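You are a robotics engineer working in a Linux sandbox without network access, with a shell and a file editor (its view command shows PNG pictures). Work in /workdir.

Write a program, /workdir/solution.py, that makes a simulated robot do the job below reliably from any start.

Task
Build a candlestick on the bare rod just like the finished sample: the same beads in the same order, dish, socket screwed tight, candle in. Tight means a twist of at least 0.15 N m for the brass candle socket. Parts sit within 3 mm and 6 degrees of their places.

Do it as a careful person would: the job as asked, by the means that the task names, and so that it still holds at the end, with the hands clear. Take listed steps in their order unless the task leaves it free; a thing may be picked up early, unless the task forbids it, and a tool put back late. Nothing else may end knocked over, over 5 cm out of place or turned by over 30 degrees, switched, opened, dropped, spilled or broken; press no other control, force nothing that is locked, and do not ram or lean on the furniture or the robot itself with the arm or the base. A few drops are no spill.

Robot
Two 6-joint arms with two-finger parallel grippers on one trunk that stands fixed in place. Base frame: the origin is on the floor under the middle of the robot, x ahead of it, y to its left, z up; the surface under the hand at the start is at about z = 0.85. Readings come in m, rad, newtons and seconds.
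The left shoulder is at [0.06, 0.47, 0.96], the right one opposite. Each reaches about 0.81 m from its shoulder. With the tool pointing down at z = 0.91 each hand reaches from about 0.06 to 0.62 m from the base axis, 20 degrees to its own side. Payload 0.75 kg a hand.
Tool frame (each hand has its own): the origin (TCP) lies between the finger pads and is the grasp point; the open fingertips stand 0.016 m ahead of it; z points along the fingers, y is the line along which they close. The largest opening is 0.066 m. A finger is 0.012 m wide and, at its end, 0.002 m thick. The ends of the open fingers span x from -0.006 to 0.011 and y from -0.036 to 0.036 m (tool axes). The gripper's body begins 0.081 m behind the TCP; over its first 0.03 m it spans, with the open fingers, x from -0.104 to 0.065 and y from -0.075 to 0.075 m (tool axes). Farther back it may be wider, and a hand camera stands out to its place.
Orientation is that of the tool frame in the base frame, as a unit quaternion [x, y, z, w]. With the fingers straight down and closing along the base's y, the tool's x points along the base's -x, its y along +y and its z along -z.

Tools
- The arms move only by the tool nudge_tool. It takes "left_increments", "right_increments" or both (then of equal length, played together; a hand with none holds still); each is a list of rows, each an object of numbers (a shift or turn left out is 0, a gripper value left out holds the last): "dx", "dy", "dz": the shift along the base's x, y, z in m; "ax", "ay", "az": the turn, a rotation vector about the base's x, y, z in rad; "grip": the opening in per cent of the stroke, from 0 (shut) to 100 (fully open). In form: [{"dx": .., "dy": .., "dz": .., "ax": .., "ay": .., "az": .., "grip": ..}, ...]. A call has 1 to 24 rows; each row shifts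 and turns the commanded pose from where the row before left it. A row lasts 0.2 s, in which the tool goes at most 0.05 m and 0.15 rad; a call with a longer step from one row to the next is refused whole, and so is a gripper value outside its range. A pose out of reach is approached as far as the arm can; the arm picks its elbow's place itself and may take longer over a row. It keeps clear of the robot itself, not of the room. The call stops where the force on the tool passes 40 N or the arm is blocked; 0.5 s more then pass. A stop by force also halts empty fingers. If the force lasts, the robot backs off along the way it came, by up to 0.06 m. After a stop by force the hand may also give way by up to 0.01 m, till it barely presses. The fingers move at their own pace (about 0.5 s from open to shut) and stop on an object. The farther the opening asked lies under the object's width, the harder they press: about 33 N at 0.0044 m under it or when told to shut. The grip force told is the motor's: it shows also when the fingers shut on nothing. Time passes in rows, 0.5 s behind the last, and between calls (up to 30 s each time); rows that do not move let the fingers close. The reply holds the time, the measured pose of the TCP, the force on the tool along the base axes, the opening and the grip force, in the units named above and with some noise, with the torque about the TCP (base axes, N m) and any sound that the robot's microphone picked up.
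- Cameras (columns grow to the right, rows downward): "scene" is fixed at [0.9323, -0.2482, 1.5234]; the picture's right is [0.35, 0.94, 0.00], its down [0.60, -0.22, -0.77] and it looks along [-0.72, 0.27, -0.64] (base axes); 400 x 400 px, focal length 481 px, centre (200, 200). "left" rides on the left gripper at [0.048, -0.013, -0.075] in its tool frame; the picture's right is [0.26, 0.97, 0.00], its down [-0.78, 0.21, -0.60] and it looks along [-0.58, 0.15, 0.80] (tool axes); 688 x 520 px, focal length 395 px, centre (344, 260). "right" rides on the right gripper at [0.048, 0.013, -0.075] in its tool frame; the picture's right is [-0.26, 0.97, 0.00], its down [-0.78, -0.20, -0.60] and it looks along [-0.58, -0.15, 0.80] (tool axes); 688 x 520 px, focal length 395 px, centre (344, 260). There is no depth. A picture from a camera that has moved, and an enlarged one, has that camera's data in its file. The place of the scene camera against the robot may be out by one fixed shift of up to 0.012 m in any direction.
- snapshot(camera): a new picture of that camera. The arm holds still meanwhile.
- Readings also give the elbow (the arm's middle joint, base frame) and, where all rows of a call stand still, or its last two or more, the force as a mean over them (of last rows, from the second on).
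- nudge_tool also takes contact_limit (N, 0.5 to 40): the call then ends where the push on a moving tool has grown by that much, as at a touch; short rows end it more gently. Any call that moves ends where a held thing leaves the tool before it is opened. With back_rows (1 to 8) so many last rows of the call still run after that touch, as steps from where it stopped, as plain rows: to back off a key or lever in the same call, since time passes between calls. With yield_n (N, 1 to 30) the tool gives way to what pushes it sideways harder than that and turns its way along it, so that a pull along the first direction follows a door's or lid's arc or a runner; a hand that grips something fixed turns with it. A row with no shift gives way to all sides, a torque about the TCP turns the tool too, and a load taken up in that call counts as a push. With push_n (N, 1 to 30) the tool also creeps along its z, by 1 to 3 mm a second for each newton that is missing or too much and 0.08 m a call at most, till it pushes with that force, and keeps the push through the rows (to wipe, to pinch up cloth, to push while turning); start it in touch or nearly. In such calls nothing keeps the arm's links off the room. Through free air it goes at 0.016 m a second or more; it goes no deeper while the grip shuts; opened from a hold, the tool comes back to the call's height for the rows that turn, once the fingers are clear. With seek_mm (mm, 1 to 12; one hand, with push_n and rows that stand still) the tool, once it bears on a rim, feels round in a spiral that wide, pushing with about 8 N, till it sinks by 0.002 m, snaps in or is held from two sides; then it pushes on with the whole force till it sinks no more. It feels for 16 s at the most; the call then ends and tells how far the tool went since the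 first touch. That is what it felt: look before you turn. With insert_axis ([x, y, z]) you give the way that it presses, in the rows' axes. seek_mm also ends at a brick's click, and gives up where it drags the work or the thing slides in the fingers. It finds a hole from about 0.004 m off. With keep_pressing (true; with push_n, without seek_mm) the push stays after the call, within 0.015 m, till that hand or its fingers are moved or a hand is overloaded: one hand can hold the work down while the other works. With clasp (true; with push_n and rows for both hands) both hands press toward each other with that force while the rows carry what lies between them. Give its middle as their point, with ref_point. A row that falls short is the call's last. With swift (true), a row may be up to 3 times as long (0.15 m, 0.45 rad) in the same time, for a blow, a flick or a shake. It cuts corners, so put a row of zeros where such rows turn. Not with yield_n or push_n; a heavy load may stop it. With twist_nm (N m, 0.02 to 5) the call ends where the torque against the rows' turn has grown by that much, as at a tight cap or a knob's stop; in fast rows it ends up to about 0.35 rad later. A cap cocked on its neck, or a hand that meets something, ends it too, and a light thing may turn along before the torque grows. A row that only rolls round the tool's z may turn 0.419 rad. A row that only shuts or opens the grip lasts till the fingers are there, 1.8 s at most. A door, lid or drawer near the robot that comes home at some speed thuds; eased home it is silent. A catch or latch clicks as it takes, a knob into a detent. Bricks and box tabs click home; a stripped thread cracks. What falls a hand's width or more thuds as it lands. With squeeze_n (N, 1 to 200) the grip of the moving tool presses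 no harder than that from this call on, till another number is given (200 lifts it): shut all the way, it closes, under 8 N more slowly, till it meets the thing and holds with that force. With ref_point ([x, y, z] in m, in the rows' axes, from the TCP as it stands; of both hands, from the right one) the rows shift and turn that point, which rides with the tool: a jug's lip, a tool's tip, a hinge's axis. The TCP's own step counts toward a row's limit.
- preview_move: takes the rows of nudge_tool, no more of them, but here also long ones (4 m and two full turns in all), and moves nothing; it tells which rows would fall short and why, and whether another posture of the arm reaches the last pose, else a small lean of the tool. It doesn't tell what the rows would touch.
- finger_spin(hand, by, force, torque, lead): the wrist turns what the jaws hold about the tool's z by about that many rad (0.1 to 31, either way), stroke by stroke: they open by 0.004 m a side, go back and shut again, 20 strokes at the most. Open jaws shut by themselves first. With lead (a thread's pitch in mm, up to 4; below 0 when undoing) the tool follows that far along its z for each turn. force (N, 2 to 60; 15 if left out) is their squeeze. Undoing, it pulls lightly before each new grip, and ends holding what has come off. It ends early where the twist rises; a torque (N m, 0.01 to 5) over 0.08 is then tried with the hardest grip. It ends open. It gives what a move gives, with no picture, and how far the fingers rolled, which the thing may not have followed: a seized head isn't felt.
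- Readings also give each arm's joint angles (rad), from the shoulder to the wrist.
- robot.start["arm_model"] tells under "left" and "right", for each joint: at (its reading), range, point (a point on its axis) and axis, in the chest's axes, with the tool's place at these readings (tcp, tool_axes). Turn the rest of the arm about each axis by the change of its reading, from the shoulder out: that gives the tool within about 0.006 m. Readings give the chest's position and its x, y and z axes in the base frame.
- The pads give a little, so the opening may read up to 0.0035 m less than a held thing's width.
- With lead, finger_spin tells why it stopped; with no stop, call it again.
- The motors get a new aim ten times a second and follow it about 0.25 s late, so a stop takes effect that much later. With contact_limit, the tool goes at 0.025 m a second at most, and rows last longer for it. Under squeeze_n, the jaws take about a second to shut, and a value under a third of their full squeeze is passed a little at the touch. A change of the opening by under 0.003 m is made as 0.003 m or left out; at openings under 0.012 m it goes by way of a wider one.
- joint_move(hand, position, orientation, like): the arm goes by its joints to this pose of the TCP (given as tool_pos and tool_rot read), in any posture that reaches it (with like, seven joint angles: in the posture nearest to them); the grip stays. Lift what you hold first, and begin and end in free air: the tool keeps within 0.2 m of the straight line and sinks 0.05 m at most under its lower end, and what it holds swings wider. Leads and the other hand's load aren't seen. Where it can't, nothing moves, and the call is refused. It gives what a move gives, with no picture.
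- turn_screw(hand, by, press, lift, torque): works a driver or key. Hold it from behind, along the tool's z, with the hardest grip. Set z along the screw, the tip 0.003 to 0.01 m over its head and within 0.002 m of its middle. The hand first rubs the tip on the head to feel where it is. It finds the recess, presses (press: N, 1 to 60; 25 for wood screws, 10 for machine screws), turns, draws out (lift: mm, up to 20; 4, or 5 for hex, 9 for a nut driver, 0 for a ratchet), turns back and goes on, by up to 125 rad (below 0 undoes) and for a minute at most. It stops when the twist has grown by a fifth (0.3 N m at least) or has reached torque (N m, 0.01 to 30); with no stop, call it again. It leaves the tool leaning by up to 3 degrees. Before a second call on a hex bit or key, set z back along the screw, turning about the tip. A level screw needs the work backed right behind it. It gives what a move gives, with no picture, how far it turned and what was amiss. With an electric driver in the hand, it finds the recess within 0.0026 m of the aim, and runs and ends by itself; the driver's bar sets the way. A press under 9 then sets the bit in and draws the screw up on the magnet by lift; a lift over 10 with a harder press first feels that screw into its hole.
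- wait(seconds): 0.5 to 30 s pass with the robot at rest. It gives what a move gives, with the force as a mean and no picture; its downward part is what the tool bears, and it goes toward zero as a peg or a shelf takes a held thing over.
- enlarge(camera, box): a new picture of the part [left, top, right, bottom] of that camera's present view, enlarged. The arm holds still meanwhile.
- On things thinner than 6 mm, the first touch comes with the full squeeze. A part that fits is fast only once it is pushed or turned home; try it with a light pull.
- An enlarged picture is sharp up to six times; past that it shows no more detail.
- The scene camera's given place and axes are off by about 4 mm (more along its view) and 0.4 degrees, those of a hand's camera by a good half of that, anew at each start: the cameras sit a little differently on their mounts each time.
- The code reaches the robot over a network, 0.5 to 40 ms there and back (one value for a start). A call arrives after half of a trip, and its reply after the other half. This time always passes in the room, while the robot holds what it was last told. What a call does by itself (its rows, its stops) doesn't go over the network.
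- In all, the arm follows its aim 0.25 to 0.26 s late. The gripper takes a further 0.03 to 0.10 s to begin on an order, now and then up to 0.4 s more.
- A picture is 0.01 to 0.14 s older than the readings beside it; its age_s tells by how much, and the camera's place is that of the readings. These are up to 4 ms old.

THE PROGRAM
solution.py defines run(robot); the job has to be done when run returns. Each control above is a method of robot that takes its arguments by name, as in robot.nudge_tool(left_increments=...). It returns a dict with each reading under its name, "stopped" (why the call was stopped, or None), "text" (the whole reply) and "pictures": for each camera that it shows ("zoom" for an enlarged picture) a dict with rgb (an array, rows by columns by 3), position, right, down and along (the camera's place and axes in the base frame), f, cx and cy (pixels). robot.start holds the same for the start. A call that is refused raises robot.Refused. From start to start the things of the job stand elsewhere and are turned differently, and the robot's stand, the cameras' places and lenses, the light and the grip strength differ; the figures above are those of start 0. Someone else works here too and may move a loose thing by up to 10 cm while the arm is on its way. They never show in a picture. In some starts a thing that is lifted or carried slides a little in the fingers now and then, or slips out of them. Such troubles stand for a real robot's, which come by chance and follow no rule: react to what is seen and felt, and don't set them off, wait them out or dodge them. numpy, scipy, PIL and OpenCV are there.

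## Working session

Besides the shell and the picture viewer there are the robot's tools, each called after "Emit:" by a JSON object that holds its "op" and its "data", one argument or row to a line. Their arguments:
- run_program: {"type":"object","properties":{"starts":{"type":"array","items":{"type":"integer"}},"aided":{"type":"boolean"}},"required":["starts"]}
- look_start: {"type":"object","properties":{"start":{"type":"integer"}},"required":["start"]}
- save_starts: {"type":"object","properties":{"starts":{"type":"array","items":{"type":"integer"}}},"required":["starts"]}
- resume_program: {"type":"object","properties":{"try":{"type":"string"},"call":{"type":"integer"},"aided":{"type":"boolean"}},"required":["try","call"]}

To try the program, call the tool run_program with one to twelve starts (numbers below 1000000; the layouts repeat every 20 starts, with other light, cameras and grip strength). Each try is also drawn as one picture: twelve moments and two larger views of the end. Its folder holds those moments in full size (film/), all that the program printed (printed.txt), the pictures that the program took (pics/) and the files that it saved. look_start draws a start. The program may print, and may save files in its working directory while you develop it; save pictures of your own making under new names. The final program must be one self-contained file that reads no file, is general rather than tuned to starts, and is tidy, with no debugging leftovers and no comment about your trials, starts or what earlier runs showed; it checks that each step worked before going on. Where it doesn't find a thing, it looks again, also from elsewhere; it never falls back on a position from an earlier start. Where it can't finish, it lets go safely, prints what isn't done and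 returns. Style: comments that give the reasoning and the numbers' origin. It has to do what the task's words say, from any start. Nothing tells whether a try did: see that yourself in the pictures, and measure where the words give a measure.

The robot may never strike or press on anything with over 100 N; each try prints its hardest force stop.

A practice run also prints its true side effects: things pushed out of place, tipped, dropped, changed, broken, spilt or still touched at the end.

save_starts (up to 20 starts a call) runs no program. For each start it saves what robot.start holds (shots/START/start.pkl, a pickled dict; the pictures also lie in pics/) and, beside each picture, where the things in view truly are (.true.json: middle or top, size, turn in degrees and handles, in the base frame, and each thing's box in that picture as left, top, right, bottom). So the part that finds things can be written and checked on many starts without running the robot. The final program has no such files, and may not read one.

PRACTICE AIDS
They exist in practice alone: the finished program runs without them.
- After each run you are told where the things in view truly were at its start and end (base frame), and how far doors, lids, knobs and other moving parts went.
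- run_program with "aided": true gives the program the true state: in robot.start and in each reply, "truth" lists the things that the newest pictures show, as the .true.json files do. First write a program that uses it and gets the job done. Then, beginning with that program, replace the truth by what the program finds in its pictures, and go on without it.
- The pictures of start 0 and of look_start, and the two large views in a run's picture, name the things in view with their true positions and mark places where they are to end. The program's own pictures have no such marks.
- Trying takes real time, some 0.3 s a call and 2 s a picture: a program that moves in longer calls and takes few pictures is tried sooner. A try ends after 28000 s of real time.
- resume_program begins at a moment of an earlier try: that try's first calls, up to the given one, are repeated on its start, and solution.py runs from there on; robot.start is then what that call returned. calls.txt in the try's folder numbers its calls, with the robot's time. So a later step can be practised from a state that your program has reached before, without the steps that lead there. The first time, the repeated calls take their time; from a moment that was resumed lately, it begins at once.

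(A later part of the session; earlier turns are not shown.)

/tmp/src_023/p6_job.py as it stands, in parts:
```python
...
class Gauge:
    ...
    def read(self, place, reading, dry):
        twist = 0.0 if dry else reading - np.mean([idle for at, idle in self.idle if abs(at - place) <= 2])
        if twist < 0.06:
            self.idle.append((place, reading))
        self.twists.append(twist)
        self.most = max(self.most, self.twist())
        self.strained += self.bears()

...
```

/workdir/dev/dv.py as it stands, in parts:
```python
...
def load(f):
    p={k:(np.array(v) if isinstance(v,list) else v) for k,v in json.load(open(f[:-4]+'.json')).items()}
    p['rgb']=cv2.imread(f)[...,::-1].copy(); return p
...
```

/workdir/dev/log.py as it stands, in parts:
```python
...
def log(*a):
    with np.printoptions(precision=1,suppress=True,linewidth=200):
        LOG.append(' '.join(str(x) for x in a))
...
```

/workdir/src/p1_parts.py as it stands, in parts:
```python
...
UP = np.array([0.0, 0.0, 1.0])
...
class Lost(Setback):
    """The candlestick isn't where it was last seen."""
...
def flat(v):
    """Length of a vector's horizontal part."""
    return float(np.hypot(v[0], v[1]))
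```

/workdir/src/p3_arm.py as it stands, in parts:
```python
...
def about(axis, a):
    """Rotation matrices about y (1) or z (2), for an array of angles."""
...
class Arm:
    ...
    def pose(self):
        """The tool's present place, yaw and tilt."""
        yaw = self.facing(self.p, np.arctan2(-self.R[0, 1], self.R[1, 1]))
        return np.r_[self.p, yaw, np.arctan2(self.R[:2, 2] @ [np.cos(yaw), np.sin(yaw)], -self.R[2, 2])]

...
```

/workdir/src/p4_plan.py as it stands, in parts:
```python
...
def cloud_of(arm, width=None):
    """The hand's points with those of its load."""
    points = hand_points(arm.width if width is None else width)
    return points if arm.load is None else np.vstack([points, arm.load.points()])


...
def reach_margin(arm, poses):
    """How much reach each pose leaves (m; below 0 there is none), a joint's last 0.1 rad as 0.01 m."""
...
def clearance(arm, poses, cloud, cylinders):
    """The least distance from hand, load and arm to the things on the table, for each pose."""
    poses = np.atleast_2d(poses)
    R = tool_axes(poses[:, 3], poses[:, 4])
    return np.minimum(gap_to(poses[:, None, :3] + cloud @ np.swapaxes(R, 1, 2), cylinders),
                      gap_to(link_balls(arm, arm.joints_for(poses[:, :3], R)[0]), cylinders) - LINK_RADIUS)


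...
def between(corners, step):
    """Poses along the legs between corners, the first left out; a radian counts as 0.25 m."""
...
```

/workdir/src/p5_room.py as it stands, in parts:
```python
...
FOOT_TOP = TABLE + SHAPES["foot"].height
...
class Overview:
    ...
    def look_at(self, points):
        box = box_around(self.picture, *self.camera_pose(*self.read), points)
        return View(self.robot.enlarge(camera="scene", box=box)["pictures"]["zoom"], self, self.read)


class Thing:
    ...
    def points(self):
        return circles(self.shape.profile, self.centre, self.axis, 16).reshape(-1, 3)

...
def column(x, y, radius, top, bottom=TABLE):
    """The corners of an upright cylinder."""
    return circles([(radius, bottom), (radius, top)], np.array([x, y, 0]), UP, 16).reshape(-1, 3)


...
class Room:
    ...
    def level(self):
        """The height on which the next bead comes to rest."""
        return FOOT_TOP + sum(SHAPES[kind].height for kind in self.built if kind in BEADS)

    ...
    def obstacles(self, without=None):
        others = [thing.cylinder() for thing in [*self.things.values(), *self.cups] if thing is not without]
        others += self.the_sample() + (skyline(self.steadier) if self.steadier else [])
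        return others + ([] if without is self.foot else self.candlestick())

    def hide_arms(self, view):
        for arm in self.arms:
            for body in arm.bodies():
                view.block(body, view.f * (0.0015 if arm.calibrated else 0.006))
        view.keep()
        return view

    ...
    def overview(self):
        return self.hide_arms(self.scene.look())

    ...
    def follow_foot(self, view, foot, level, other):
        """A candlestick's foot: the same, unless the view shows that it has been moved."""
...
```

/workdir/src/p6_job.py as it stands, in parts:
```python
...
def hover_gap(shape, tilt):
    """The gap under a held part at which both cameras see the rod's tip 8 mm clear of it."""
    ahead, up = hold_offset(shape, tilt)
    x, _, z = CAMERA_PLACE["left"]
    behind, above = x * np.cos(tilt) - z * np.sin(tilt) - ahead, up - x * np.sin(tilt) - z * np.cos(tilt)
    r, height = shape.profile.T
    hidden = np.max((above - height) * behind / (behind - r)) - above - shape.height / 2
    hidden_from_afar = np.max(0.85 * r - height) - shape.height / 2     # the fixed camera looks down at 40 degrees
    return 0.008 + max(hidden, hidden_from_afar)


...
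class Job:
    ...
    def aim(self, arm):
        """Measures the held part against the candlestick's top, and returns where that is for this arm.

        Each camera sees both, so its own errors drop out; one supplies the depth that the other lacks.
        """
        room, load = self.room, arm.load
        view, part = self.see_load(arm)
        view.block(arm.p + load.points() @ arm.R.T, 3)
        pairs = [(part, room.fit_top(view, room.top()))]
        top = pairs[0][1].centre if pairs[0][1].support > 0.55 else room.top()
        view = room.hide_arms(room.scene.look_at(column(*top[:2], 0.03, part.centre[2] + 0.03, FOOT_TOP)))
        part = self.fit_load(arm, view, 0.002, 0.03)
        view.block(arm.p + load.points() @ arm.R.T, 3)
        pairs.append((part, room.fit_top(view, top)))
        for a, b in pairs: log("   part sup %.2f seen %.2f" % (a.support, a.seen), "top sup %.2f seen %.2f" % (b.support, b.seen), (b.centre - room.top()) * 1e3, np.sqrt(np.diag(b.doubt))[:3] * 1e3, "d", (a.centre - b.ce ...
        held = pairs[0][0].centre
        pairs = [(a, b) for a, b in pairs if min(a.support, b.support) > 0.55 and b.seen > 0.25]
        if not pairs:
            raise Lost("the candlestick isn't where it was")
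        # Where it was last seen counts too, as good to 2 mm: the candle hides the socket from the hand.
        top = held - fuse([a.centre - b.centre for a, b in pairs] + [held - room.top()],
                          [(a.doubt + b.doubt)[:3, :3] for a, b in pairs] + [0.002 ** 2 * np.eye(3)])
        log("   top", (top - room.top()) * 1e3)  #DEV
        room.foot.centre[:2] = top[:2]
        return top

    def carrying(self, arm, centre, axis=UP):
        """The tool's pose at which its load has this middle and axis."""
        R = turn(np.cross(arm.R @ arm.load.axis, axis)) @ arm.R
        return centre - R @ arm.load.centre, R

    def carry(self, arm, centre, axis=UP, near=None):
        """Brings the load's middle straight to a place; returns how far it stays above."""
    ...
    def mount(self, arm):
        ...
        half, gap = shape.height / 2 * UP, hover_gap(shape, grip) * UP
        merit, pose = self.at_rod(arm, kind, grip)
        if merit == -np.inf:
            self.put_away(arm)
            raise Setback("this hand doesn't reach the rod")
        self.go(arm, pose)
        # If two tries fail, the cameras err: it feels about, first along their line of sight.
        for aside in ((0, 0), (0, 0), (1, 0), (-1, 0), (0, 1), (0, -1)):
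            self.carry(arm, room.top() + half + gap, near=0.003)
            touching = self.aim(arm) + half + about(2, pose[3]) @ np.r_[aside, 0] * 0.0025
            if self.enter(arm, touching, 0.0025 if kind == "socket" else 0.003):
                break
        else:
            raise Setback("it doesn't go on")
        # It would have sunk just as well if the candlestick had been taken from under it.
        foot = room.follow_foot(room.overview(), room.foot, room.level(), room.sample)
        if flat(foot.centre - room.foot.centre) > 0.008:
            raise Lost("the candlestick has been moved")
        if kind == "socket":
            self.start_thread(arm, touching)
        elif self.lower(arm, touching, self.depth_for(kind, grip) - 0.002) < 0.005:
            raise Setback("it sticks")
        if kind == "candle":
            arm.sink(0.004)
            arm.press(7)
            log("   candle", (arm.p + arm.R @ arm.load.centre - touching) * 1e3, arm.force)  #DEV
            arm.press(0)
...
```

```bash
cd /workdir; cat runs/030_start8747/printed.txt; ls runs/030_start8747/pics | tail -20; cat dev/last.py; sed -n 1,384p src/p3_arm.py
```

```text
The teal bead is in place.
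The yellow bead is in place.
Setback: it isn't where it was.
The purple bead is in place.
The pink bead is in place.
The black bead is in place.
The orange bead is in place.
The green bead is in place.
The dish is in place.
The socket is in place.
Setback: the candlestick isn't where it was.
Setback: the candlestick isn't where it was.
Setback: the candlestick isn't where it was.
Setback: the candlestick isn't where it was.
Setback: the candlestick isn't where it was.
Setback: the candlestick isn't where it was.
Setback: the candlestick isn't where it was.
Setback: the candlestick isn't where it was.
Setback: the candlestick isn't where it was.
Setback: the candlestick isn't where it was.
Stopped: the candlestick isn't where it was. Not done: candle.
The socket is tight: at least 0.177 N m.
960_zoom.json
960_zoom.png
962_scene.json
962_scene.png
963_zoom.json
963_zoom.png
964_scene.json
964_scene.png
967_right.json
967_right.png
975_right.json
975_right.png
976_scene.json
976_scene.png
990_right.json
990_right.png
991_zoom.json
991_zoom.png
996_right.json
996_right.png
exec(open('/workdir/dev/dv.py').read())
import sys
d=sorted(glob.glob('/workdir/runs/'+sys.argv[1]))[-1]; fs=sorted(glob.glob(d+'/pics/*.png'))
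if sys.argv[2].startswith('-'): fs=fs[int(sys.argv[2]):]
else: fs=[f for n in sys.argv[2].split(',') for f in fs if int(os.path.basename(f).split('_')[0])==int(n)]
sheet([cv2.imread(f)[...,::-1] for f in fs],int(sys.argv[3]) if len(sys.argv)>3 else 3,int(sys.argv[4]) if len(sys.argv)>4 else 500,labels=[os.path.basename(f) for f in fs])
# ----------------------------------------------------------------------------------------
# The arms: geometry, the errors of their readings, and moving against joint friction.
# ----------------------------------------------------------------------------------------

TIP = 0.016                     # the fingertips stand this far ahead of the TCP
OPEN = 0.066
ROW = ("dx", "dy", "dz", "ax", "ay", "az")
JOINTS = [0, 1, 3, 4, 5, 6]     # of the seven readings, the third is a dummy
# The hands' cameras in the tool's frame: the described places, to a tenth of a millimetre.
CAMERA_PLACE = {"left": np.array([0.0477, -0.0125, -0.0749]), "right": np.array([0.0477, 0.0125, -0.0749])}
# Half the width of each joint's dead band (rad), measured by moving it to and fro.
DEAD_BAND = np.array([2.5, 18, 8, 3, 4, 3]) * 0.001
# How far each joint rests below its command (rad per N m of the arm's own weight), and how
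# stiffly it presses (N m per rad); both from commands set against readings.
SAG = np.array([0, 3.3, 1.3, 8, 5, 0]) * 0.001
STIFFNESS = np.array([70, 165, 240, 18, 58, 12])


def about(axis, a):
    """Rotation matrices about y (1) or z (2), for an array of angles."""
    i, j = (axis + 1) % 3, (axis + 2) % 3
    R = np.zeros(np.shape(a) + (3, 3))
    R[..., axis, axis] = 1
    R[..., i, i] = R[..., j, j] = np.cos(a)
    R[..., j, i] = np.sin(a)
    R[..., i, j] = -np.sin(a)
    return R


def tool_axes(yaw, tilt):
    """Fingers down and closing level, then tipped by `tilt` toward the heading `yaw`."""
    return about(2, yaw) @ about(1, np.pi - np.asarray(tilt))


def wrap(a):
    return (a + np.pi) % (2 * np.pi) - np.pi


def picture_axes(picture):
    return Rotation.from_matrix(np.c_[picture["right"], picture["down"], picture["along"]]).as_matrix()


def finger_bodies(width):
    """Each finger as two convex bodies (tool frame): from its tip to its knee, and on to its root.

    The corners are fitted to the fingers' outlines in the hands' pictures.
    """
    bodies = []
    for side in (-1, 1):
        tip = [(x, y, TIP) for x in (-0.001, 0.0093) for y in (0, 0.002)]
        knee = [(x, y, -0.040) for x in (-0.022, 0.027) for y in (0.002, 0.025)]
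        root = [(x, y, z) for y in (0.002, 0.028)
                for x, z in ((-0.027, -0.055), (0.036, -0.046), (0.036, -0.060), (-0.02, -0.081), (0.02, -0.081))]
        for body in (tip + knee, knee + root):
            bodies.append((np.array(body) + [0, width / 2, 0]) * [1, side, 1])
    return bodies


class Arm:
    """One arm. Its joint angles q are: heading, upper arm's lean, elbow, roll, pitch, roll.

    "Read" poses are those that the motors tell; p and R are the true ones, in the frame in
    which the table is level at TABLE.
    """

    # How large the errors tend to be: joint offsets (6, rad), give under weight (4, rad per
    # N m), the camera's turn (3, rad), the shoulder's shift (3, m), the camera's shift (3, m).
    SPREAD = 0.001 * np.array([20, 8, 12, 40, 20, 40, 0.3, 1.5, 2, 5, 4, 4, 2, 3, 3, 2, 2, 2, 2])

    def __init__(self, robot, name):
        self.robot, self.name, self.other = robot, name, None
        start, model = robot.start, robot.start["arm_model"][name]
        chest = np.array(start["chest position"])
        points = np.array(model["point"])[JOINTS] + chest
        tcp = np.array(model["tcp"]) + chest
        self.shoulder = points[1]
        self.links = np.linalg.norm([points[2] - points[1], points[4] - points[2], tcp - points[4]], axis=1)
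        q = self.joints_for(tcp, np.array(model["tool_axes"]).T)[0]
        self.signs = np.sign(np.sum(self.jacobian(q)[3:].T * np.array(model["axis"])[JOINTS], axis=1))
        self.zero = q - self.signs * np.array(model["at"])[JOINTS]
        self.limits = np.sort(self.zero[:, None] + self.signs[:, None] * np.array(model["range"])[JOINTS])

        picture = start["pictures"][name]
        R = Rotation.from_quat(start[name + "_tool_rot"]).as_matrix()
        self.white = white_of(picture["rgb"])
        self.camera_axes = R.T @ picture_axes(picture)
        # The TCP's reading and the camera's place differ by a fixed bias of a millimetre or so.
        self.bias = start[name + "_tool_pos"] - (picture["position"] - R @ CAMERA_PLACE[name])
        self.errors, self.calibrated = np.zeros(len(self.SPREAD)), False
        self.lead = np.zeros(6)         # where each joint's command lies in its dead band
        self.readings = 1
        self.load = None                # the Thing in the fingers, in the tool's frame
        self.push = 0.0                 # the force with which it is to press down
        self.note(start)
        # The commanded pose can't be read. It follows the rows exactly, and where it began
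        # is averaged from the places at which the joints come to rest.
        self.command, self.rests = self.pose_for(self.q + self.strain(self.q)), 1
        self.open_view = self.view_of(picture)

    # --- geometry

    def chain(self, q):
        """Elbow, wrist, TCP, and the frames after the forearm, its roll, and at the tool."""
        q = np.asarray(q)
        heading = about(2, q[..., 0])
        elbow = self.shoulder + self.links[0] * (heading @ about(1, q[..., 1]))[..., 2]
        forearm = heading @ about(1, q[..., 1] + q[..., 2])
        wrist = elbow + self.links[1] * forearm[..., 2]
        rolled = forearm @ about(2, q[..., 3])
        R = rolled @ about(1, q[..., 4]) @ about(2, q[..., 5])
        return elbow, wrist, wrist + self.links[2] * R[..., 2], forearm, rolled, R

    def pose_for(self, q):
        chain = self.chain(q)
        return chain[2], chain[5]

    def jacobian(self, q):
        elbow, wrist, p, forearm, rolled, R = self.chain(q)
        axes = np.array([UP, forearm[:, 1], forearm[:, 1], forearm[:, 2], rolled[:, 1], R[:, 2]])
        return np.vstack([np.cross(axes, p - [self.shoulder, self.shoulder, elbow, wrist, wrist, wrist]).T, axes.T])

    def joints_for(self, p, R):
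        """Joint angles (elbow up) for a pose, and the length by which the arm could still stretch."""
        a, b, c = self.links
        d = p - c * R[..., 2] - self.shoulder
        far = np.linalg.norm(d, axis=-1)
        heading = np.arctan2(d[..., 1], d[..., 0])
        bend = np.arccos(np.clip((far ** 2 - a * a - b * b) / (2 * a * b), -1, 1))
        lean = np.arccos(d[..., 2] / far) - np.arctan2(b * np.sin(bend), a + b * np.cos(bend))
        W = np.swapaxes(about(2, heading) @ about(1, lean + bend), -1, -2) @ R
        return np.stack([heading, lean, bend, np.arctan2(W[..., 1, 2], W[..., 0, 2]),
                         np.arccos(np.clip(W[..., 2, 2], -1, 1)),
                         np.arctan2(W[..., 2, 1], -W[..., 2, 0])], axis=-1), a + b - far

    def weight(self, q):
        """The torque of the arm's own weight about each joint."""
        elbow, wrist, _, forearm, rolled, R = self.chain(q)
        # The links as point masses (kg), as usual for an arm of this size.
        upper = (0.8, 0.3 * self.shoulder + 0.7 * elbow)
        lower = (0.7, (elbow + wrist) / 2)
        hand = (0.9, wrist + 0.08 * R[..., 2] - 0.015 * R[..., 0])
        torques = [sum(np.sum(np.cross(at - pivot, -9.81 * mass * UP) * axis, -1) for mass, at in masses)
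                   for pivot, axis, masses in ((self.shoulder, forearm[..., 1], (upper, lower, hand)),
                                               (elbow, forearm[..., 1], (lower, hand)),
                                               (wrist, forearm[..., 2], (hand,)),
                                               (wrist, rolled[..., 1], (hand,)))]
        return np.stack([0 * torques[0], *torques, 0 * torques[0]], -1)

    def joint_errors(self, q, errors):
        """True minus read joint angles: a fixed offset, and a give in step with the weight's torque."""
        return errors[:6] + self.weight(q) * np.r_[0, errors[6:10], 0]

    def strain(self, q):
        """How far the commands have to lie off these joint angles to bear the arm and to push."""
        return -SAG * self.weight(q) - self.push * self.jacobian(q)[2] / STIFFNESS

    def true_pose(self, p, R, errors=None):
        """Where the tool truly is when it is read at p, R."""
        errors = self.errors if errors is None else errors
        q = self.joints_for(p, R)[0]
        (p0, R0), (p1, R1) = self.pose_for(q), self.pose_for(q + self.joint_errors(q, errors))
        return p + p1 - p0 + errors[13:16], R1 @ np.swapaxes(R0, -1, -2) @ R

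    def read_joints(self, p, R):
        """The joint readings at which the tool is truly at p, R."""
        true = self.joints_for(p - self.errors[13:16], R)[0]
        return true - self.joint_errors(true - self.joint_errors(true, self.errors), self.errors)

    def camera_pose(self, p, R, errors=None):
        """The camera's true place and axes when the tool is read at p, R."""
        errors = self.errors if errors is None else errors
        p, R = self.true_pose(p, R, errors)
        return p + R @ (CAMERA_PLACE[self.name] + errors[16:]), R @ turn(errors[10:13]) @ self.camera_axes

    # --- readings and pictures

    def note(self, reply):
        n = self.name
        self.q = self.zero + self.signs * np.array(reply[n + "_joint angles"])[JOINTS]
        self.width = reply[n + "_gripper_width"]
        self.force = np.array(reply.get(n + "_mean force", reply[n + "_ft_force"]))  #DEV
        self.twist = reply[n + "_wrist_torque"][2]      # what resists a clockwise turn
        # The joints tell the tool's orientation with less noise than its own reading has,
        # once their zeros have been averaged from many readings.
        p = reply[n + "_tool_pos"] - self.bias
        self.readings += 1
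        drift = wrap(self.joints_for(p, Rotation.from_quat(reply[n + "_tool_rot"]).as_matrix())[0] - self.q)
        self.zero += drift / min(self.readings, 30)
        self.set_read(p, self.pose_for(self.q + drift / min(self.readings, 30))[1])
        return reply

    def set_read(self, p, R):
        self.read = p, R
        self.p, self.R = self.true_pose(p, R)

    def pose(self):
        """The tool's present place, yaw and tilt."""
        yaw = self.facing(self.p, np.arctan2(-self.R[0, 1], self.R[1, 1]))
        return np.r_[self.p, yaw, np.arctan2(self.R[:2, 2] @ [np.cos(yaw), np.sin(yaw)], -self.R[2, 2])]

    def heading(self, places):
        """The direction in which these places lie from the shoulder."""
        return np.arctan2(places[..., 1] - self.shoulder[1], places[..., 0] - self.shoulder[0])

    def facing(self, place, yaw):
        """The same yaw, counted so that the wrist is turned by under half a turn."""
        return self.heading(place) + wrap(yaw - self.heading(place))

    def grip_tilt(self):
        """The tilt at which the load is upright."""
        return np.arctan2(-self.load.axis[0], -self.load.axis[2])

    def view_of(self, picture):
        R = picture_axes(picture) @ self.camera_axes.T
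        self.set_read(picture["position"] - R @ CAMERA_PLACE[self.name], R)
        view = View(picture, self, self.read)
        for body in finger_bodies(self.width):
            view.block(self.p + body @ self.R.T, view.f * 0.009)
        view.keep()
        return view

    def look(self):
        """A picture, once the arm has come to rest: pictures are a little older than readings."""
        self.rest()
        return self.view_of(self.robot.snapshot(camera=self.name)["pictures"][self.name])

    def would_see(self, poses, points):
        """From each pose, which points the camera would see past the open fingers, and how far off."""
        R = tool_axes(poses[:, 3], poses[:, 4])
        local = (points - poses[:, None, :3]) @ R - CAMERA_PLACE[self.name]
        local = local @ self.camera_axes
        pixels = self.open_view.centre + self.open_view.f * local[..., :2] / np.maximum(local[..., 2:], 0.001)
        # 25 px from the fingers and the picture's edge leave room for a part and for errors.
        free = cv2.erode(self.open_view.kept, np.ones((51, 51)), borderValue=0)
        return pick(free, np.clip(pixels, -9, 9000)) > 0.5, np.linalg.norm(local, axis=2)

    def bodies(self):
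        """The arm as convex bodies, for what it hides from the other cameras."""
        boxes = [grid((-0.036, 0.036), (-0.075, 0.075), (-0.081, -0.12)),
                 grid((-0.104, 0.065), (-0.03, 0.03), (-0.07, -0.15))]
        elbow, wrist = self.chain(self.q)[:2]
        cube = grid(*[(-0.035, 0.035)] * 3)
        links = [np.vstack([a + cube, b + cube]) for a, b in ((elbow, wrist), (wrist, (wrist + self.p) / 2))]
        return [self.p + body @ self.R.T for body in finger_bodies(self.width) + boxes] + links

    # --- moving

    def send(self, rows, **options):
        try:
            reply = self.note(self.robot.nudge_tool(**{self.name + "_increments": rows}, **options))
        except self.robot.Refused as refusal:
            raise Setback(str(refusal))
        if reply["stopped"]:            # the robot then takes both measured poses as its commands
            for arm in (self, self.other):
                arm.note(reply)
                arm.command, arm.rests, arm.push, arm.lead = arm.read, 2, 0.0, np.zeros(6)
            raise Setback(reply["stopped"])
        for row in rows:
            step = np.array([row.get(key, 0) for key in ROW])
            self.command = self.command[0] + step[:3], turn(step[3:]) @ self.command[1]

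    def steer(self, changes):
        """Takes the joints' commands through these changes from where they are, a row or more each."""
        p, R = self.pose_for(self.joints_for(*self.command)[0] + np.vstack([np.zeros(6), changes]))
        rows = []
        for shift, twist in zip(np.diff(p, axis=0), rotvec(R[1:] @ np.swapaxes(R[:-1], 1, 2))):
            n = int(max(np.linalg.norm(shift) / 0.048, np.linalg.norm(twist) / 0.145)) + 1
            rows += [dict(zip(ROW, (np.r_[shift, twist] / n).tolist()))] * n
        for i in range(0, len(rows), 24):
            self.send(rows[i:i + 24])

    def press(self, force):
        """Changes the force with which the tool presses on what it rests on.

        The shoulder does the pushing, once its command has crossed its dead band.
        """
        before, self.push = self.strain(self.q) + self.lead, force
        self.lead[1] = DEAD_BAND[1]
        self.steer(np.arange(1, 5)[:, None] / 4 * (self.strain(self.q) + self.lead - before))

    def rest(self, seconds=0.5):
        self.note(self.robot.wait(seconds=seconds))

    def grip(self, width, **options):
        self.send([{"grip": float(np.clip(100 * width / OPEN, 0, 100))}], **options)

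    def follow(self, changes, least, bound=False):
        """Takes the joints through these changes from their present angles, one row each.

        A joint stays put till its command has crossed its dead band, so the command leads
        by that much, wherever the joint is to go farther than `least`. A `bound` hand goes
        as the thing in its fingers lets it, so its readings tell nothing of the bands.
        """
        start = self.q.copy()
        lead, turning_point, commands = self.lead.copy(), np.zeros(6), [self.lead.copy()]
        for change, ahead in zip(changes, np.vstack([changes[1:], changes[-1:]])):
            way = np.sign(ahead - turning_point) * (np.abs(ahead - turning_point) > least)
            lead = np.where(way != 0, way * DEAD_BAND, lead)
            turning_point = np.where(way != 0, ahead, turning_point)
            commands.append(change + lead)
        strains = [self.strain(start + change) - self.strain(start) for change in changes]
        self.steer(np.array(commands[1:]) - commands[0] + strains)
        if bound:
            self.lead = lead
            return
        # A joint that slid has its command at the band's edge; one that didn't is short of it.
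        moved = self.q - start
        slid = (np.abs(changes).max(axis=0) > 0.03) | (moved * lead > 0.002 * DEAD_BAND)
        short = np.clip(commands[-1] - moved, -0.9 * DEAD_BAND, 0.9 * DEAD_BAND)
        self.lead = np.where(slid, np.sign(lead) * DEAD_BAND, short)
        if slid[1] and slid[2] and np.abs(changes[-1, :5]).max() > 0.1:
            self.rests += 1
            (p, R), count = self.command, min(self.rests, 15)
            p1, R1 = self.pose_for(self.joints_for(*self.read)[0] + self.lead + self.strain(self.q))
            self.command = p + (p1 - p) / count, turn(rotvec(R1 @ R.T) / count) @ R

    def through(self, p, R):
        """Takes the tool through these true poses; a joint isn't troubled for under 0.0015 rad."""
        q = np.unwrap(np.vstack([self.joints_for(*self.read)[0], self.read_joints(p, R)]), axis=0)
        changes = q[1:] - q[0]
        self.follow(changes * (np.abs(changes).max(axis=0) > 0.0015), 0.0015)

    def straight(self, p, R=None, step=0.02):
        """Moves the tool on a straight line, in rows of about `step`."""
        twist = np.zeros(3) if R is None else rotvec(R @ self.R.T)
        n = int(max(np.linalg.norm(p - self.p) / step, np.linalg.norm(twist) / (5 * step))) + 1
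        s = np.arange(1, n + 1)[:, None] / n
        self.through(self.p + s * (p - self.p), turn(s * twist) @ self.R)

    def adjust(self, shift, twist, upright, shoulder=True):
        """A small move, by those joints that make it most surely.

        Taking up a dead band jolts the tool by about a fifth of the band, and a joint's travel
        is good to a sixth, so it can be better to leave a joint alone. `upright` weighs an
        error in height against one to the side; 0.02 rad weigh as much as 1 mm.
        """
        weights = np.array([1, 1, upright, 0.05, 0.05, 0.02])
        J, wanted = self.jacobian(self.q) * weights[:, None], np.r_[shift, twist] * weights
        options_by_cost = []
        for free in itertools.product((0, 1), {0, shoulder}, *[(0, 1)] * 4):
            K = J * free
            change = np.linalg.solve(K.T @ K + np.diag(np.sum(J ** 2, axis=0)) / 400, K.T @ wanted)
            doubt = free * (np.abs(np.sign(change) * DEAD_BAND - self.lead) / 10 + np.abs(change) / 6 + 0.0003)
            options_by_cost.append((np.sum((J @ change - wanted) ** 2) + np.sum((J * doubt) ** 2), change))
        change = min(options_by_cost, key=lambda option: option[0])[1]
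        self.glide(change, np.linalg.norm(shift))

    def glide(self, change, length):
        """Changes the joint angles evenly, at 15 mm a second."""
        n = int(length / 0.003) + 2
        self.follow(np.arange(1, n + 1)[:, None] / n * change, 0.0002)

    def sink(self, distance):
        """Lowers the tool by the shoulder alone. At the rod's height that is nearly straight down."""
        self.glide(-distance / self.jacobian(self.q)[2, 1] * np.eye(6)[1], abs(distance))

    def line_up(self, p, R, near=0.0008, tries=6):
        """Brings the tool to where the shoulder alone will take it down through p."""
        for _ in range(tries):
            arc = self.jacobian(self.q)[:3, 1]
            shift = p - self.p - (p - self.p)[2] * arc / arc[2]
            if flat(shift) < near:
                break
            self.adjust(shift, rotvec(R @ self.R.T), upright=0.25, shoulder=False)

    def settle(self, p, R, near=0.001, height=0.002, level=0.015, tries=5):
        """Corrects what a move has left over, till the tool is this near its aim."""
        for _ in range(tries):
            shift, twist = p - self.p, rotvec(R @ self.R.T)
            if flat(shift) < near and abs(shift[2]) < height and flat(twist) < level:
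                break
            self.adjust(shift, twist, upright=near / height)


def box_around(picture, t, R, points):
    """The box of a camera's view, in its own proportions, that holds these points."""
    size = np.array(picture["rgb"].shape[1::-1], float)
    local = (np.reshape(points, (-1, 3)) - t) @ R
    u = [picture["cx"], picture["cy"]] + picture["f"] * local[:, :2] / np.maximum(local[:, 2:], 0.01)
    half = size / 2 * np.clip((np.ptp(u, axis=0) / size).max(), 1 / 6, 1)      # sharp up to six times
    middle = np.clip((u.min(0) + u.max(0)) / 2, half, size - half)
    return np.r_[middle - half, middle + half].round(1).tolist()
```

```bash
cd /workdir; python3 dev/last.py '030_start8747' 975,976,990,991 4 480; python3 - <<'P'
import json,glob
for s in ['8747']:
    f=sorted(glob.glob(f'/workdir/runs/030_start{s}/pics/*scene.json'))[-1]
    print(json.load(open(f)))
P
ls runs/030_start8747/pics | wc -l
```

```text
{'position': [0.5201, -0.3064, 1.8453], 'right': [0.8164, 0.5774, 0.0], 'down': [0.5562, -0.7865, -0.2685], 'along': [-0.1551, 0.2192, -0.9633], 'f': 430.2, 'cx': 200.0, 'cy': 200.0, 'age_s': 0.036}
400
```

View /workdir/dev/m.png

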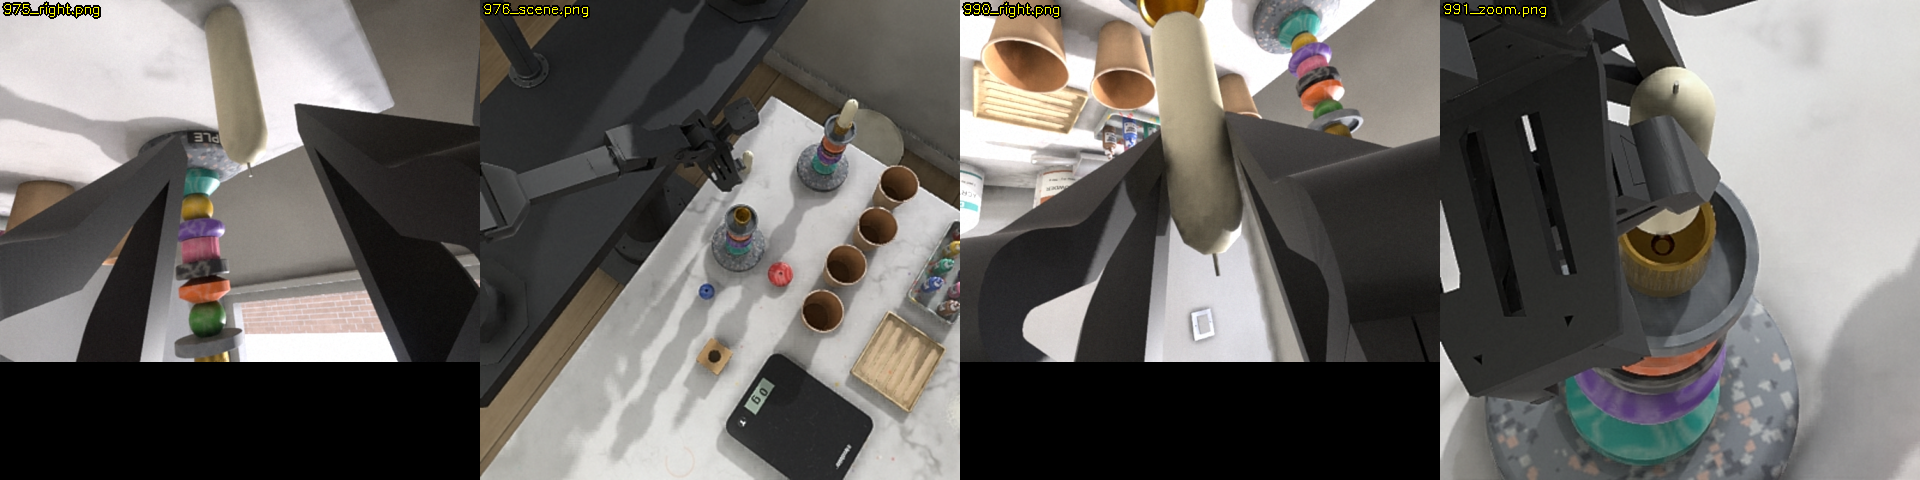

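```bash
cd /workdir; cp -r src /tmp/src_030; python3 - <<'P'
f='src/p6_job.py'
s=open(f).read()
s=s.replace('''        """Measures the held part against the candlestick's top, and returns where that is for this arm.

''','''        """Measures the held part against the candlestick's top; returns where that is for this arm, or None.

''')
s=s.replace('''        view = room.hide_arms(room.scene.look_at(column(*top[:2], 0.03, part.centre[2] + 0.03, FOOT_TOP)))
''','''        both = np.vstack([column(*top[:2], 0.03, part.centre[2] + 0.03, FOOT_TOP), arm.p + load.points() @ arm.R.T])
        view = room.hide_arms(room.scene.look_at(both))
''')
s=s.replace('''        if not pairs:
            raise Lost("the candlestick isn't where it was")
        # Where it was last seen''','''        if not any(b.seen > 0.33 for _, b in pairs):
            return None
        # Where it was last seen''')
s=s.replace('''    def carrying(self, arm, centre, axis=UP):
''','''    def check_foot(self):
        room = self.room
        foot = room.follow_foot(room.overview(), room.foot, room.level(), room.sample)
        if flat(foot.centre - room.foot.centre) > 0.008:
            raise Lost("the candlestick has been moved")

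    def sight(self, arm, over):
        """Aims with the load's middle at `over`, or farther back and aside where hand and load hide the top.

        From there the top lies well inside the hand's picture, and clear of the widest load.
        """
        for aside in ((0, 0), (-0.04, 0.035), (-0.04, -0.035)):
            here, place = arm.pose(), over + about(2, arm.pose()[3]) @ np.r_[aside, 0]
            if any(aside):
                self.check_foot()
                way = between([here, np.r_[self.carrying(arm, place)[0], here[3:]]], 0.012)
                gaps = clearance(arm, way, cloud_of(arm), self.room.obstacles(without=self.room.foot))
                log("   aside", aside, "gap %.3f reach %.3f" % (gaps.min(), reach_margin(arm, way).min()))  #DEV
                if min(gaps.min(), reach_margin(arm, way).min()) < 0.008:
                    continue
            self.carry(arm, place, near=0.003)
            top = self.aim(arm)
            if top is not None:
                return top
        raise Lost("the candlestick isn't where it was")

    def carrying(self, arm, centre, axis=UP):
''')
s=s.replace('''            self.carry(arm, room.top() + half + gap, near=0.003)
            touching = self.aim(arm) + half + about(2, pose[3]) @ np.r_[aside, 0] * 0.0025
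''','''            touching = self.sight(arm, room.top() + half + gap) + half + about(2, pose[3]) @ np.r_[aside, 0] * 0.0025
''')
s=s.replace('''        # It would have sunk just as well if the candlestick had been taken from under it.
        foot = room.follow_foot(room.overview(), room.foot, room.level(), room.sample)
        if flat(foot.centre - room.foot.centre) > 0.008:
            raise Lost("the candlestick has been moved")
''','''        self.check_foot()       # it would have sunk just as well if the candlestick had been taken from under it
''')
s=s.replace("# the fixed camera looks down at 40 degrees","# as seen from 40 degrees above")
open(f,'w').write(s)
P
diff /tmp/src_030/p6_job.py src/p6_job.py; cat dev/e16.py; dev/mk.sh dev/e16.py
```

```text
76c76
<     hidden_from_afar = np.max(0.85 * r - height) - shape.height / 2     # the fixed camera looks down at 40 degrees
---
>     hidden_from_afar = np.max(0.85 * r - height) - shape.height / 2     # as seen from 40 degrees above
433c433
<         """Measures the held part against the candlestick's top, and returns where that is for this arm.
---
>         """Measures the held part against the candlestick's top; returns where that is for this arm, or None.
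442c442,443
<         view = room.hide_arms(room.scene.look_at(column(*top[:2], 0.03, part.centre[2] + 0.03, FOOT_TOP)))
---
>         both = np.vstack([column(*top[:2], 0.03, part.centre[2] + 0.03, FOOT_TOP), arm.p + load.points() @ arm.R.T])
>         view = room.hide_arms(room.scene.look_at(both))
449,450c450,451
<         if not pairs:
<             raise Lost("the candlestick isn't where it was")
---
>         if not any(b.seen > 0.33 for _, b in pairs):
>             return None
457a459,484
>     def check_foot(self):
>         room = self.room
>         foot = room.follow_foot(room.overview(), room.foot, room.level(), room.sample)
>         if flat(foot.centre - room.foot.centre) > 0.008:
>             raise Lost("the candlestick has been moved")
> 
>     def sight(self, arm, over):
>         """Aims with the load's middle at `over`, or farther back and aside where hand and load hide the top.
> 
>         From there the top lies well inside the hand's picture, and clear of the widest load.
>         """
>         for aside in ((0, 0), (-0.04, 0.035), (-0.04, -0.035)):
>             here, place = arm.pose(), over + about(2, arm.pose()[3]) @ np.r_[aside, 0]
>             if any(aside):
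>                 self.check_foot()
>                 way = between([here, np.r_[self.carrying(arm, place)[0], here[3:]]], 0.012)
>                 gaps = clearance(arm, way, cloud_of(arm), self.room.obstacles(without=self.room.foot))
>                 log("   aside", aside, "gap %.3f reach %.3f" % (gaps.min(), reach_margin(arm, way).min()))  #DEV
>                 if min(gaps.min(), reach_margin(arm, way).min()) < 0.008:
>                     continue
>             self.carry(arm, place, near=0.003)
>             top = self.aim(arm)
>             if top is not None:
>                 return top
>         raise Lost("the candlestick isn't where it was")
> 
514,515c541
<             self.carry(arm, room.top() + half + gap, near=0.003)
<             touching = self.aim(arm) + half + about(2, pose[3]) @ np.r_[aside, 0] * 0.0025
---
>             touching = self.sight(arm, room.top() + half + gap) + half + about(2, pose[3]) @ np.r_[aside, 0] * 0.0025
520,523c546
<         # It would have sunk just as well if the candlestick had been taken from under it.
<         foot = room.follow_foot(room.overview(), room.foot, room.level(), room.sample)
<         if flat(foot.centre - room.foot.centre) > 0.008:
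<             raise Lost("the candlestick has been moved")
---
>         self.check_foot()       # it would have sunk just as well if the candlestick had been taken from under it
_run=run
def run(robot):
    import traceback,time
    robot=Rec(robot); t0=time.time()
    try: _run(robot)
    except Exception: log(traceback.format_exc()); print('EXC')
    finally:
        log('real %.0f s cpu %.0f'%(time.time()-t0,time.process_time()))
        robot.save(); open('log.txt','w').write('\n'.join(LOG))
```

Emit:
{"op": "run_program", "data": {
  "starts": [8747,56,20010,403,49],
  "aided": true
}}

```text
start 8747: the program ran to its end; ended at 1021 s after 797 calls; force stops 0; side effects: none; picture: runs/034_start8747/film.png
truly, at the start (base frame, m): candlestick foot middle [0.406, -0.045, 0.939], turned -94.0 degrees; teal cone bead middle [0.357, -0.311, 0.86], turned -25.0 degrees; yellow ball bead middle [0.399, 0.051, 0.863], turned 32.0 degrees; purple ring bead middle [0.473, -0.158, 0.857], turned -100.0 degrees; pink drum bead middle [0.503, 0.06, 0.861], turned -13.0 degrees; black disc bead middle [0.35, -0.189, 0.856], turned -88.0 degrees; orange spindle bead middle [0.303, -0.109, 0.86], turned 108.0 degrees; green ball bead middle [0.504, -0.342, 0.863], turned -44.0 degrees; grey drip dish middle [0.306, 0.162, 0.854], turned 88.0 degrees; cream candle middle [0.454, -0.429, 0.89], turned -119.0 degrees; brass candle socket middle [0.329, -0.458, 0.865], turned -165.0 degrees; finished sample candlestick middle [0.45, 0.166, 0.98], turned -76.0 degrees; blue ball bead middle [0.406, -0.18, 0.863], turned -90.0 degrees; candle block middle [0.488, -0.27, 0.862], turned -90.0 degrees; red ring bead middle [0.502, -0.07, 0.857],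 turned -90.0 degrees; clean paper cup middle [0.6, 0.09, 0.892], turned -40.0 degrees
truly, at the end (base frame, m): candlestick foot middle [0.405, -0.066, 0.939], turned -116.0 degrees; teal cone bead middle [0.405, -0.066, 0.884], turned -50.0 degrees; yellow ball bead middle [0.404, -0.066, 0.907], turned -21.0 degrees; purple ring bead middle [0.405, -0.065, 0.927], turned -89.0 degrees; pink drum bead middle [0.405, -0.066, 0.945], turned -100.0 degrees; black disc bead middle [0.404, -0.066, 0.962], turned -43.0 degrees; orange spindle bead middle [0.405, -0.066, 0.978], turned 90.0 degrees; green ball bead middle [0.404, -0.066, 1.001], turned 40.0 degrees; grey drip dish middle [0.405, -0.066, 1.018], turned 72.0 degrees; cream candle middle [0.405, -0.066, 1.07], turned -110.0 degrees; brass candle socket middle [0.405, -0.066, 1.033], turned -137.0 degrees; blue ball bead middle [0.406, -0.18, 0.863], turned -90.0 degrees; finished sample candlestick middle [0.45, 0.166, 0.98], turned -76.0 degrees; candle block middle [0.488, -0.27, 0.862], turned -90.0 degrees
truly, parts that move: scale tare button slides from 0 (shut) to 2 (open) mm: -0 at the start, -0 to -0 on the way, -0 at the end
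The teal bead is in place.
The yellow bead is in place.
The purple bead is in place.
The pink bead is in place.
The black bead is in place.
The orange bead is in place.
The green bead is in place.
Setback: it isn't where it was.
The dish is in place.
The socket is in place.
The candle is in place.
The socket is tight: at least 0.174 N m.

start 56: the program ran to its end; ended at 399 s after 325 calls; force stops 0; side effects: none; picture: runs/034_start56/film.png
truly, at the start (base frame, m): candlestick foot middle [0.375, -0.027, 0.939], turned -97.0 degrees; teal cone bead middle [0.43, -0.305, 0.86], turned 54.0 degrees; yellow ball bead middle [0.309, 0.089, 0.863], turned -88.0 degrees; purple ring bead middle [0.496, -0.099, 0.857], turned -5.0 degrees; pink drum bead middle [0.31, 0.205, 0.861], turned 89.0 degrees; black disc bead middle [0.331, -0.137, 0.856], turned 73.0 degrees; orange spindle bead middle [0.404, 0.083, 0.86], turned -84.0 degrees; green ball bead middle [0.332, -0.318, 0.863], turned -110.0 degrees; grey drip dish middle [0.479, 0.054, 0.855], turned -97.0 degrees; cream candle middle [0.456, -0.405, 0.89], turned -156.0 degrees; brass candle socket middle [0.353, -0.232, 0.865], turned -45.0 degrees; finished sample candlestick middle [0.409, 0.192, 0.98], turned -97.0 degrees; blue ball bead middle [0.406, -0.13, 0.863], turned -90.0 degrees; candle block middle [0.488, -0.22, 0.862], turned -90.0 degrees; red ring bead middle [0.502, -0.02, 0.857], turned -90.0 degrees; clean paper cup middle [0.59, 0.235, 0.892], turned -95.0 degrees
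truly, at the end (base frame, m): candlestick foot middle [0.375, -0.027, 0.939], turned -97.0 degrees; teal cone bead middle [0.376, -0.027, 0.884], turned 126.0 degrees; yellow ball bead middle [0.375, -0.027, 0.907], turned -101.0 degrees; purple ring bead middle [0.375, -0.026, 0.927], turned 8.0 degrees; pink drum bead middle [0.376, -0.027, 0.945], turned 35.0 degrees; black disc bead middle [0.375, -0.027, 0.962], turned 119.0 degrees; orange spindle bead middle [0.375, -0.026, 0.978], turned -119.0 degrees; green ball bead middle [0.375, -0.026, 1.001], turned -129.0 degrees; grey drip dish middle [0.479, 0.054, 0.855], turned -97.0 degrees; cream candle middle [0.456, -0.405, 0.89], turned -156.0 degrees; brass candle socket middle [0.353, -0.232, 0.865], turned -45.0 degrees; finished sample candlestick middle [0.409, 0.192, 0.98], turned -97.0 degrees; blue ball bead middle [0.406, -0.13, 0.863], turned -90.0 degrees; candle block middle [0.488, -0.22, 0.862], turned -90.0 degrees
truly, parts that move: scale tare button slides from 0 (shut) to 2 (open) mm: -0 at the start, -0 to -0 on the way, -0 at the end
The teal bead is in place.
The yellow bead is in place.
The purple bead is in place.
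The pink bead is in place.
The black bead is in place.
The orange bead is in place.
The green bead is in place.
Setback: there is no free way.
Setback: there is no free way.
Setback: there is no free way.
Setback: there is no free way.
Setback: there is no free way.
Setback: there is no free way.
Setback: there is no free way.
Setback: there is no free way.
Setback: there is no free way.
Setback: there is no free way.
Stopped: there is no free way. Not done: dish, socket, candle.

start 20010: the program ran to its end; ended at 962 s after 773 calls; force stops 0; side effects: none; picture: runs/034_start20010/film.png
truly, at the start (base frame, m): candlestick foot middle [0.321, 0.027, 0.939], turned -89.0 degrees; teal cone bead middle [0.288, -0.163, 0.86], turned 77.0 degrees; yellow ball bead middle [0.279, 0.128, 0.863], turned -83.0 degrees; purple ring bead middle [0.442, -0.064, 0.857], turned -88.0 degrees; pink drum bead middle [0.278, 0.217, 0.861], turned -157.0 degrees; black disc bead middle [0.288, -0.089, 0.856], turned -96.0 degrees; orange spindle bead middle [0.356, 0.142, 0.86], turned -99.0 degrees; green ball bead middle [0.334, -0.334, 0.863], turned 164.0 degrees; grey drip dish middle [0.43, 0.116, 0.855], turned -82.0 degrees; cream candle middle [0.36, -0.239, 0.89], turned 130.0 degrees; brass candle socket middle [0.252, -0.248, 0.865], turned -173.0 degrees; finished sample candlestick middle [0.408, 0.247, 0.98], turned -93.0 degrees; blue ball bead middle [0.356, -0.08, 0.863], turned -90.0 degrees; red ring bead middle [0.452, 0.03, 0.857], turned -90.0 degrees; clean paper cup middle [0.54, 0.285, 0.892], turned -95.0 degrees; candle block middle [0.438, -0.17, 0.862], turned -90.0 degrees
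truly, at the end (base frame, m): candlestick foot middle [0.32, 0.028, 0.939], turned -90.0 degrees; teal cone bead middle [0.32, 0.028, 0.884], turned 113.0 degrees; yellow ball bead middle [0.32, 0.028, 0.907], turned -31.0 degrees; purple ring bead middle [0.32, 0.027, 0.927], turned -75.0 degrees; pink drum bead middle [0.32, 0.027, 0.945], turned 165.0 degrees; black disc bead middle [0.32, 0.027, 0.962], turned -51.0 degrees; orange spindle bead middle [0.32, 0.027, 0.978], turned -160.0 degrees; green ball bead middle [0.32, 0.027, 1.001], turned 157.0 degrees; grey drip dish middle [0.32, 0.028, 1.018], turned -104.0 degrees; cream candle middle [0.32, 0.028, 1.07], turned -170.0 degrees; brass candle socket middle [0.32, 0.028, 1.033], turned 115.0 degrees; finished sample candlestick middle [0.408, 0.247, 0.98], turned -93.0 degrees; candle block middle [0.438, -0.17, 0.862], turned -90.0 degrees; clean paper cup middle [0.54, 0.285, 0.892], turned -95.0 degrees; blue ball bead middle [0.356, -0.08, 0.863], turned -90.0 degrees; scale tare button middle [0.544, -0.235, 0.869], slid to -0.0 (shut 0.0, open 0.002)
truly, parts that move: scale tare button slides from 0 (shut) to 2 (open) mm: -0 at the start, -0 to -0 on the way, -0 at the end
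The teal bead is in place.
The yellow bead is in place.
The purple bead is in place.
The pink bead is in place.
The black bead is in place.
The orange bead is in place.
The green bead is in place.
The dish is in place.
The socket is in place.
The candle is in place.
The socket is tight: at least 0.165 N m.

start 403: the program ran to its end; ended at 206 s after 156 calls; force stops 0; side effects: none; picture: runs/034_start403/film.png
truly, at the start (base frame, m): candlestick foot middle [0.447, -0.078, 0.939], turned -95.0 degrees; teal cone bead middle [0.366, -0.271, 0.86], turned -92.0 degrees; yellow ball bead middle [0.405, 0.023, 0.863], turned -86.0 degrees; purple ring bead middle [0.546, -0.136, 0.857], turned -89.0 degrees; pink drum bead middle [0.383, 0.195, 0.861], turned -56.0 degrees; black disc bead middle [0.363, -0.181, 0.856], turned -87.0 degrees; orange spindle bead middle [0.381, 0.104, 0.86], turned 94.0 degrees; green ball bead middle [0.475, -0.38, 0.863], turned 102.0 degrees; grey drip dish middle [0.488, 0.035, 0.855], turned -103.0 degrees; cream candle middle [0.452, -0.246, 0.89], turned -72.0 degrees; brass candle socket middle [0.543, -0.413, 0.865], turned -52.0 degrees; blue ball bead middle [0.456, -0.18, 0.863], turned -90.0 degrees; finished sample candlestick middle [0.498, 0.14, 0.98], turned -87.0 degrees; candle block middle [0.538, -0.27, 0.862], turned -90.0 degrees; red ring bead middle [0.552, -0.07, 0.857], turned -90.0 degrees; clean paper cup middle [0.65, -0.1, 0.892], turned -80.0 degrees
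truly, at the end (base frame, m): candlestick foot middle [0.447, -0.078, 0.939], turned -95.0 degrees; teal cone bead middle [0.447, -0.078, 0.884], turned -107.0 degrees; purple ring bead middle [0.546, -0.136, 0.857], turned -89.0 degrees; pink drum bead middle [0.383, 0.195, 0.861], turned -56.0 degrees; black disc bead middle [0.363, -0.181, 0.856], turned -87.0 degrees; orange spindle bead middle [0.381, 0.105, 0.86], turned 94.0 degrees; green ball bead middle [0.475, -0.38, 0.863], turned 102.0 degrees; grey drip dish middle [0.488, 0.035, 0.855], turned -103.0 degrees; cream candle middle [0.452, -0.246, 0.89], turned -72.0 degrees; brass candle socket middle [0.543, -0.413, 0.865], turned -52.0 degrees; blue ball bead middle [0.456, -0.18, 0.863], turned -90.0 degrees; finished sample candlestick middle [0.498, 0.14, 0.98], turned -87.0 degrees; candle block middle [0.538, -0.27, 0.862], turned -90.0 degrees
truly, parts that move: scale tare button slides from 0 (shut) to 2 (open) mm: -0 at the start, -0 to -0 on the way, -0 at the end
The teal bead is in place.
Setback: stopped in row 9 (right hand): the held thing left the tool; the commanded pose is now the measured one.
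Stopped: the yellow bead can't be found. Not done: yellow bead, purple bead, pink bead, black bead, orange bead, green bead, dish, socket, candle.

start 49: the program ran to its end; ended at 189 s after 196 calls; force stops 0; side effects: none; picture: runs/034_start49/film.png
truly, at the start (base frame, m): candlestick foot middle [0.303, 0.098, 0.939], turned 9.0 degrees; teal cone bead middle [0.36, -0.174, 0.86], turned -18.0 degrees; yellow ball bead middle [0.298, 0.207, 0.863], turned -8.0 degrees; purple ring bead middle [0.421, -0.015, 0.857], turned -65.0 degrees; pink drum bead middle [0.29, 0.326, 0.861], turned 28.0 degrees; black disc bead middle [0.278, -0.003, 0.856], turned -86.0 degrees; orange spindle bead middle [0.361, 0.201, 0.86], turned -97.0 degrees; green ball bead middle [0.278, -0.139, 0.863], turned -131.0 degrees; grey drip dish middle [0.438, 0.2, 0.855], turned -93.0 degrees; cream candle middle [0.277, -0.277, 0.89], turned 55.0 degrees; brass candle socket middle [0.334, -0.105, 0.865], turned -121.0 degrees; steel plate middle [0.583, -0.453, 0.864], turned -90.0 degrees; finished sample candlestick middle [0.405, 0.301, 0.98], turned -86.0 degrees; steel plate middle [0.583, -0.452, 0.86], turned -90.0 degrees; clean paper cup middle [0.54, 0.335, 0.892], turned -95.0 degrees; scale tare button middle [0.544, -0.185, 0.869], slid to -0.0 (shut 0.0, open 0.002)
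truly, at the end (base frame, m): candlestick foot middle [0.303, 0.098, 0.939], turned 9.0 degrees; teal cone bead middle [0.36, -0.174, 0.86], turned -18.0 degrees; yellow ball bead middle [0.298, 0.207, 0.863], turned -8.0 degrees; purple ring bead middle [0.421, -0.015, 0.857], turned -65.0 degrees; pink drum bead middle [0.29, 0.326, 0.861], turned 28.0 degrees; black disc bead middle [0.278, -0.003, 0.856], turned -86.0 degrees; orange spindle bead middle [0.361, 0.201, 0.86], turned -97.0 degrees; green ball bead middle [0.278, -0.139, 0.863], turned -131.0 degrees; grey drip dish middle [0.438, 0.2, 0.855], turned -93.0 degrees; cream candle middle [0.277, -0.277, 0.89], turned 55.0 degrees; brass candle socket middle [0.334, -0.105, 0.865], turned -121.0 degrees; finished sample candlestick middle [0.405, 0.301, 0.98], turned -86.0 degrees; clean paper cup middle [0.54, 0.335, 0.892], turned -95.0 degrees; clean paper cup middle [0.55, 0.24, 0.892], turned -40.0 degrees; candle block middle [0.438, -0.12, 0.862], turned -90.0 degrees
truly, parts that move: scale tare button slides from 0 (shut) to 2 (open) mm: -0 at the start, -0 to -0 on the way, -0 at the end
Setback: no hand can bring the teal bead to the rod.
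Setback: no hand can bring the teal bead to the rod.
Setback: no hand can bring the teal bead to the rod.
Setback: no hand can bring the teal bead to the rod.
Setback: no hand can bring the teal bead to the rod.
Setback: no hand can bring the teal bead to the rod.
Setback: no hand can bring the teal bead to the rod.
Setback: no hand can bring the teal bead to the rod.
Setback: no hand can bring the teal bead to the rod.
Setback: no hand can bring the teal bead to the rod.
Stopped: no hand can bring the teal bead to the rod. Not done: teal bead, yellow bead, purple bead, pink bead, black bead, orange bead, green bead, dish, socket, candle.
```

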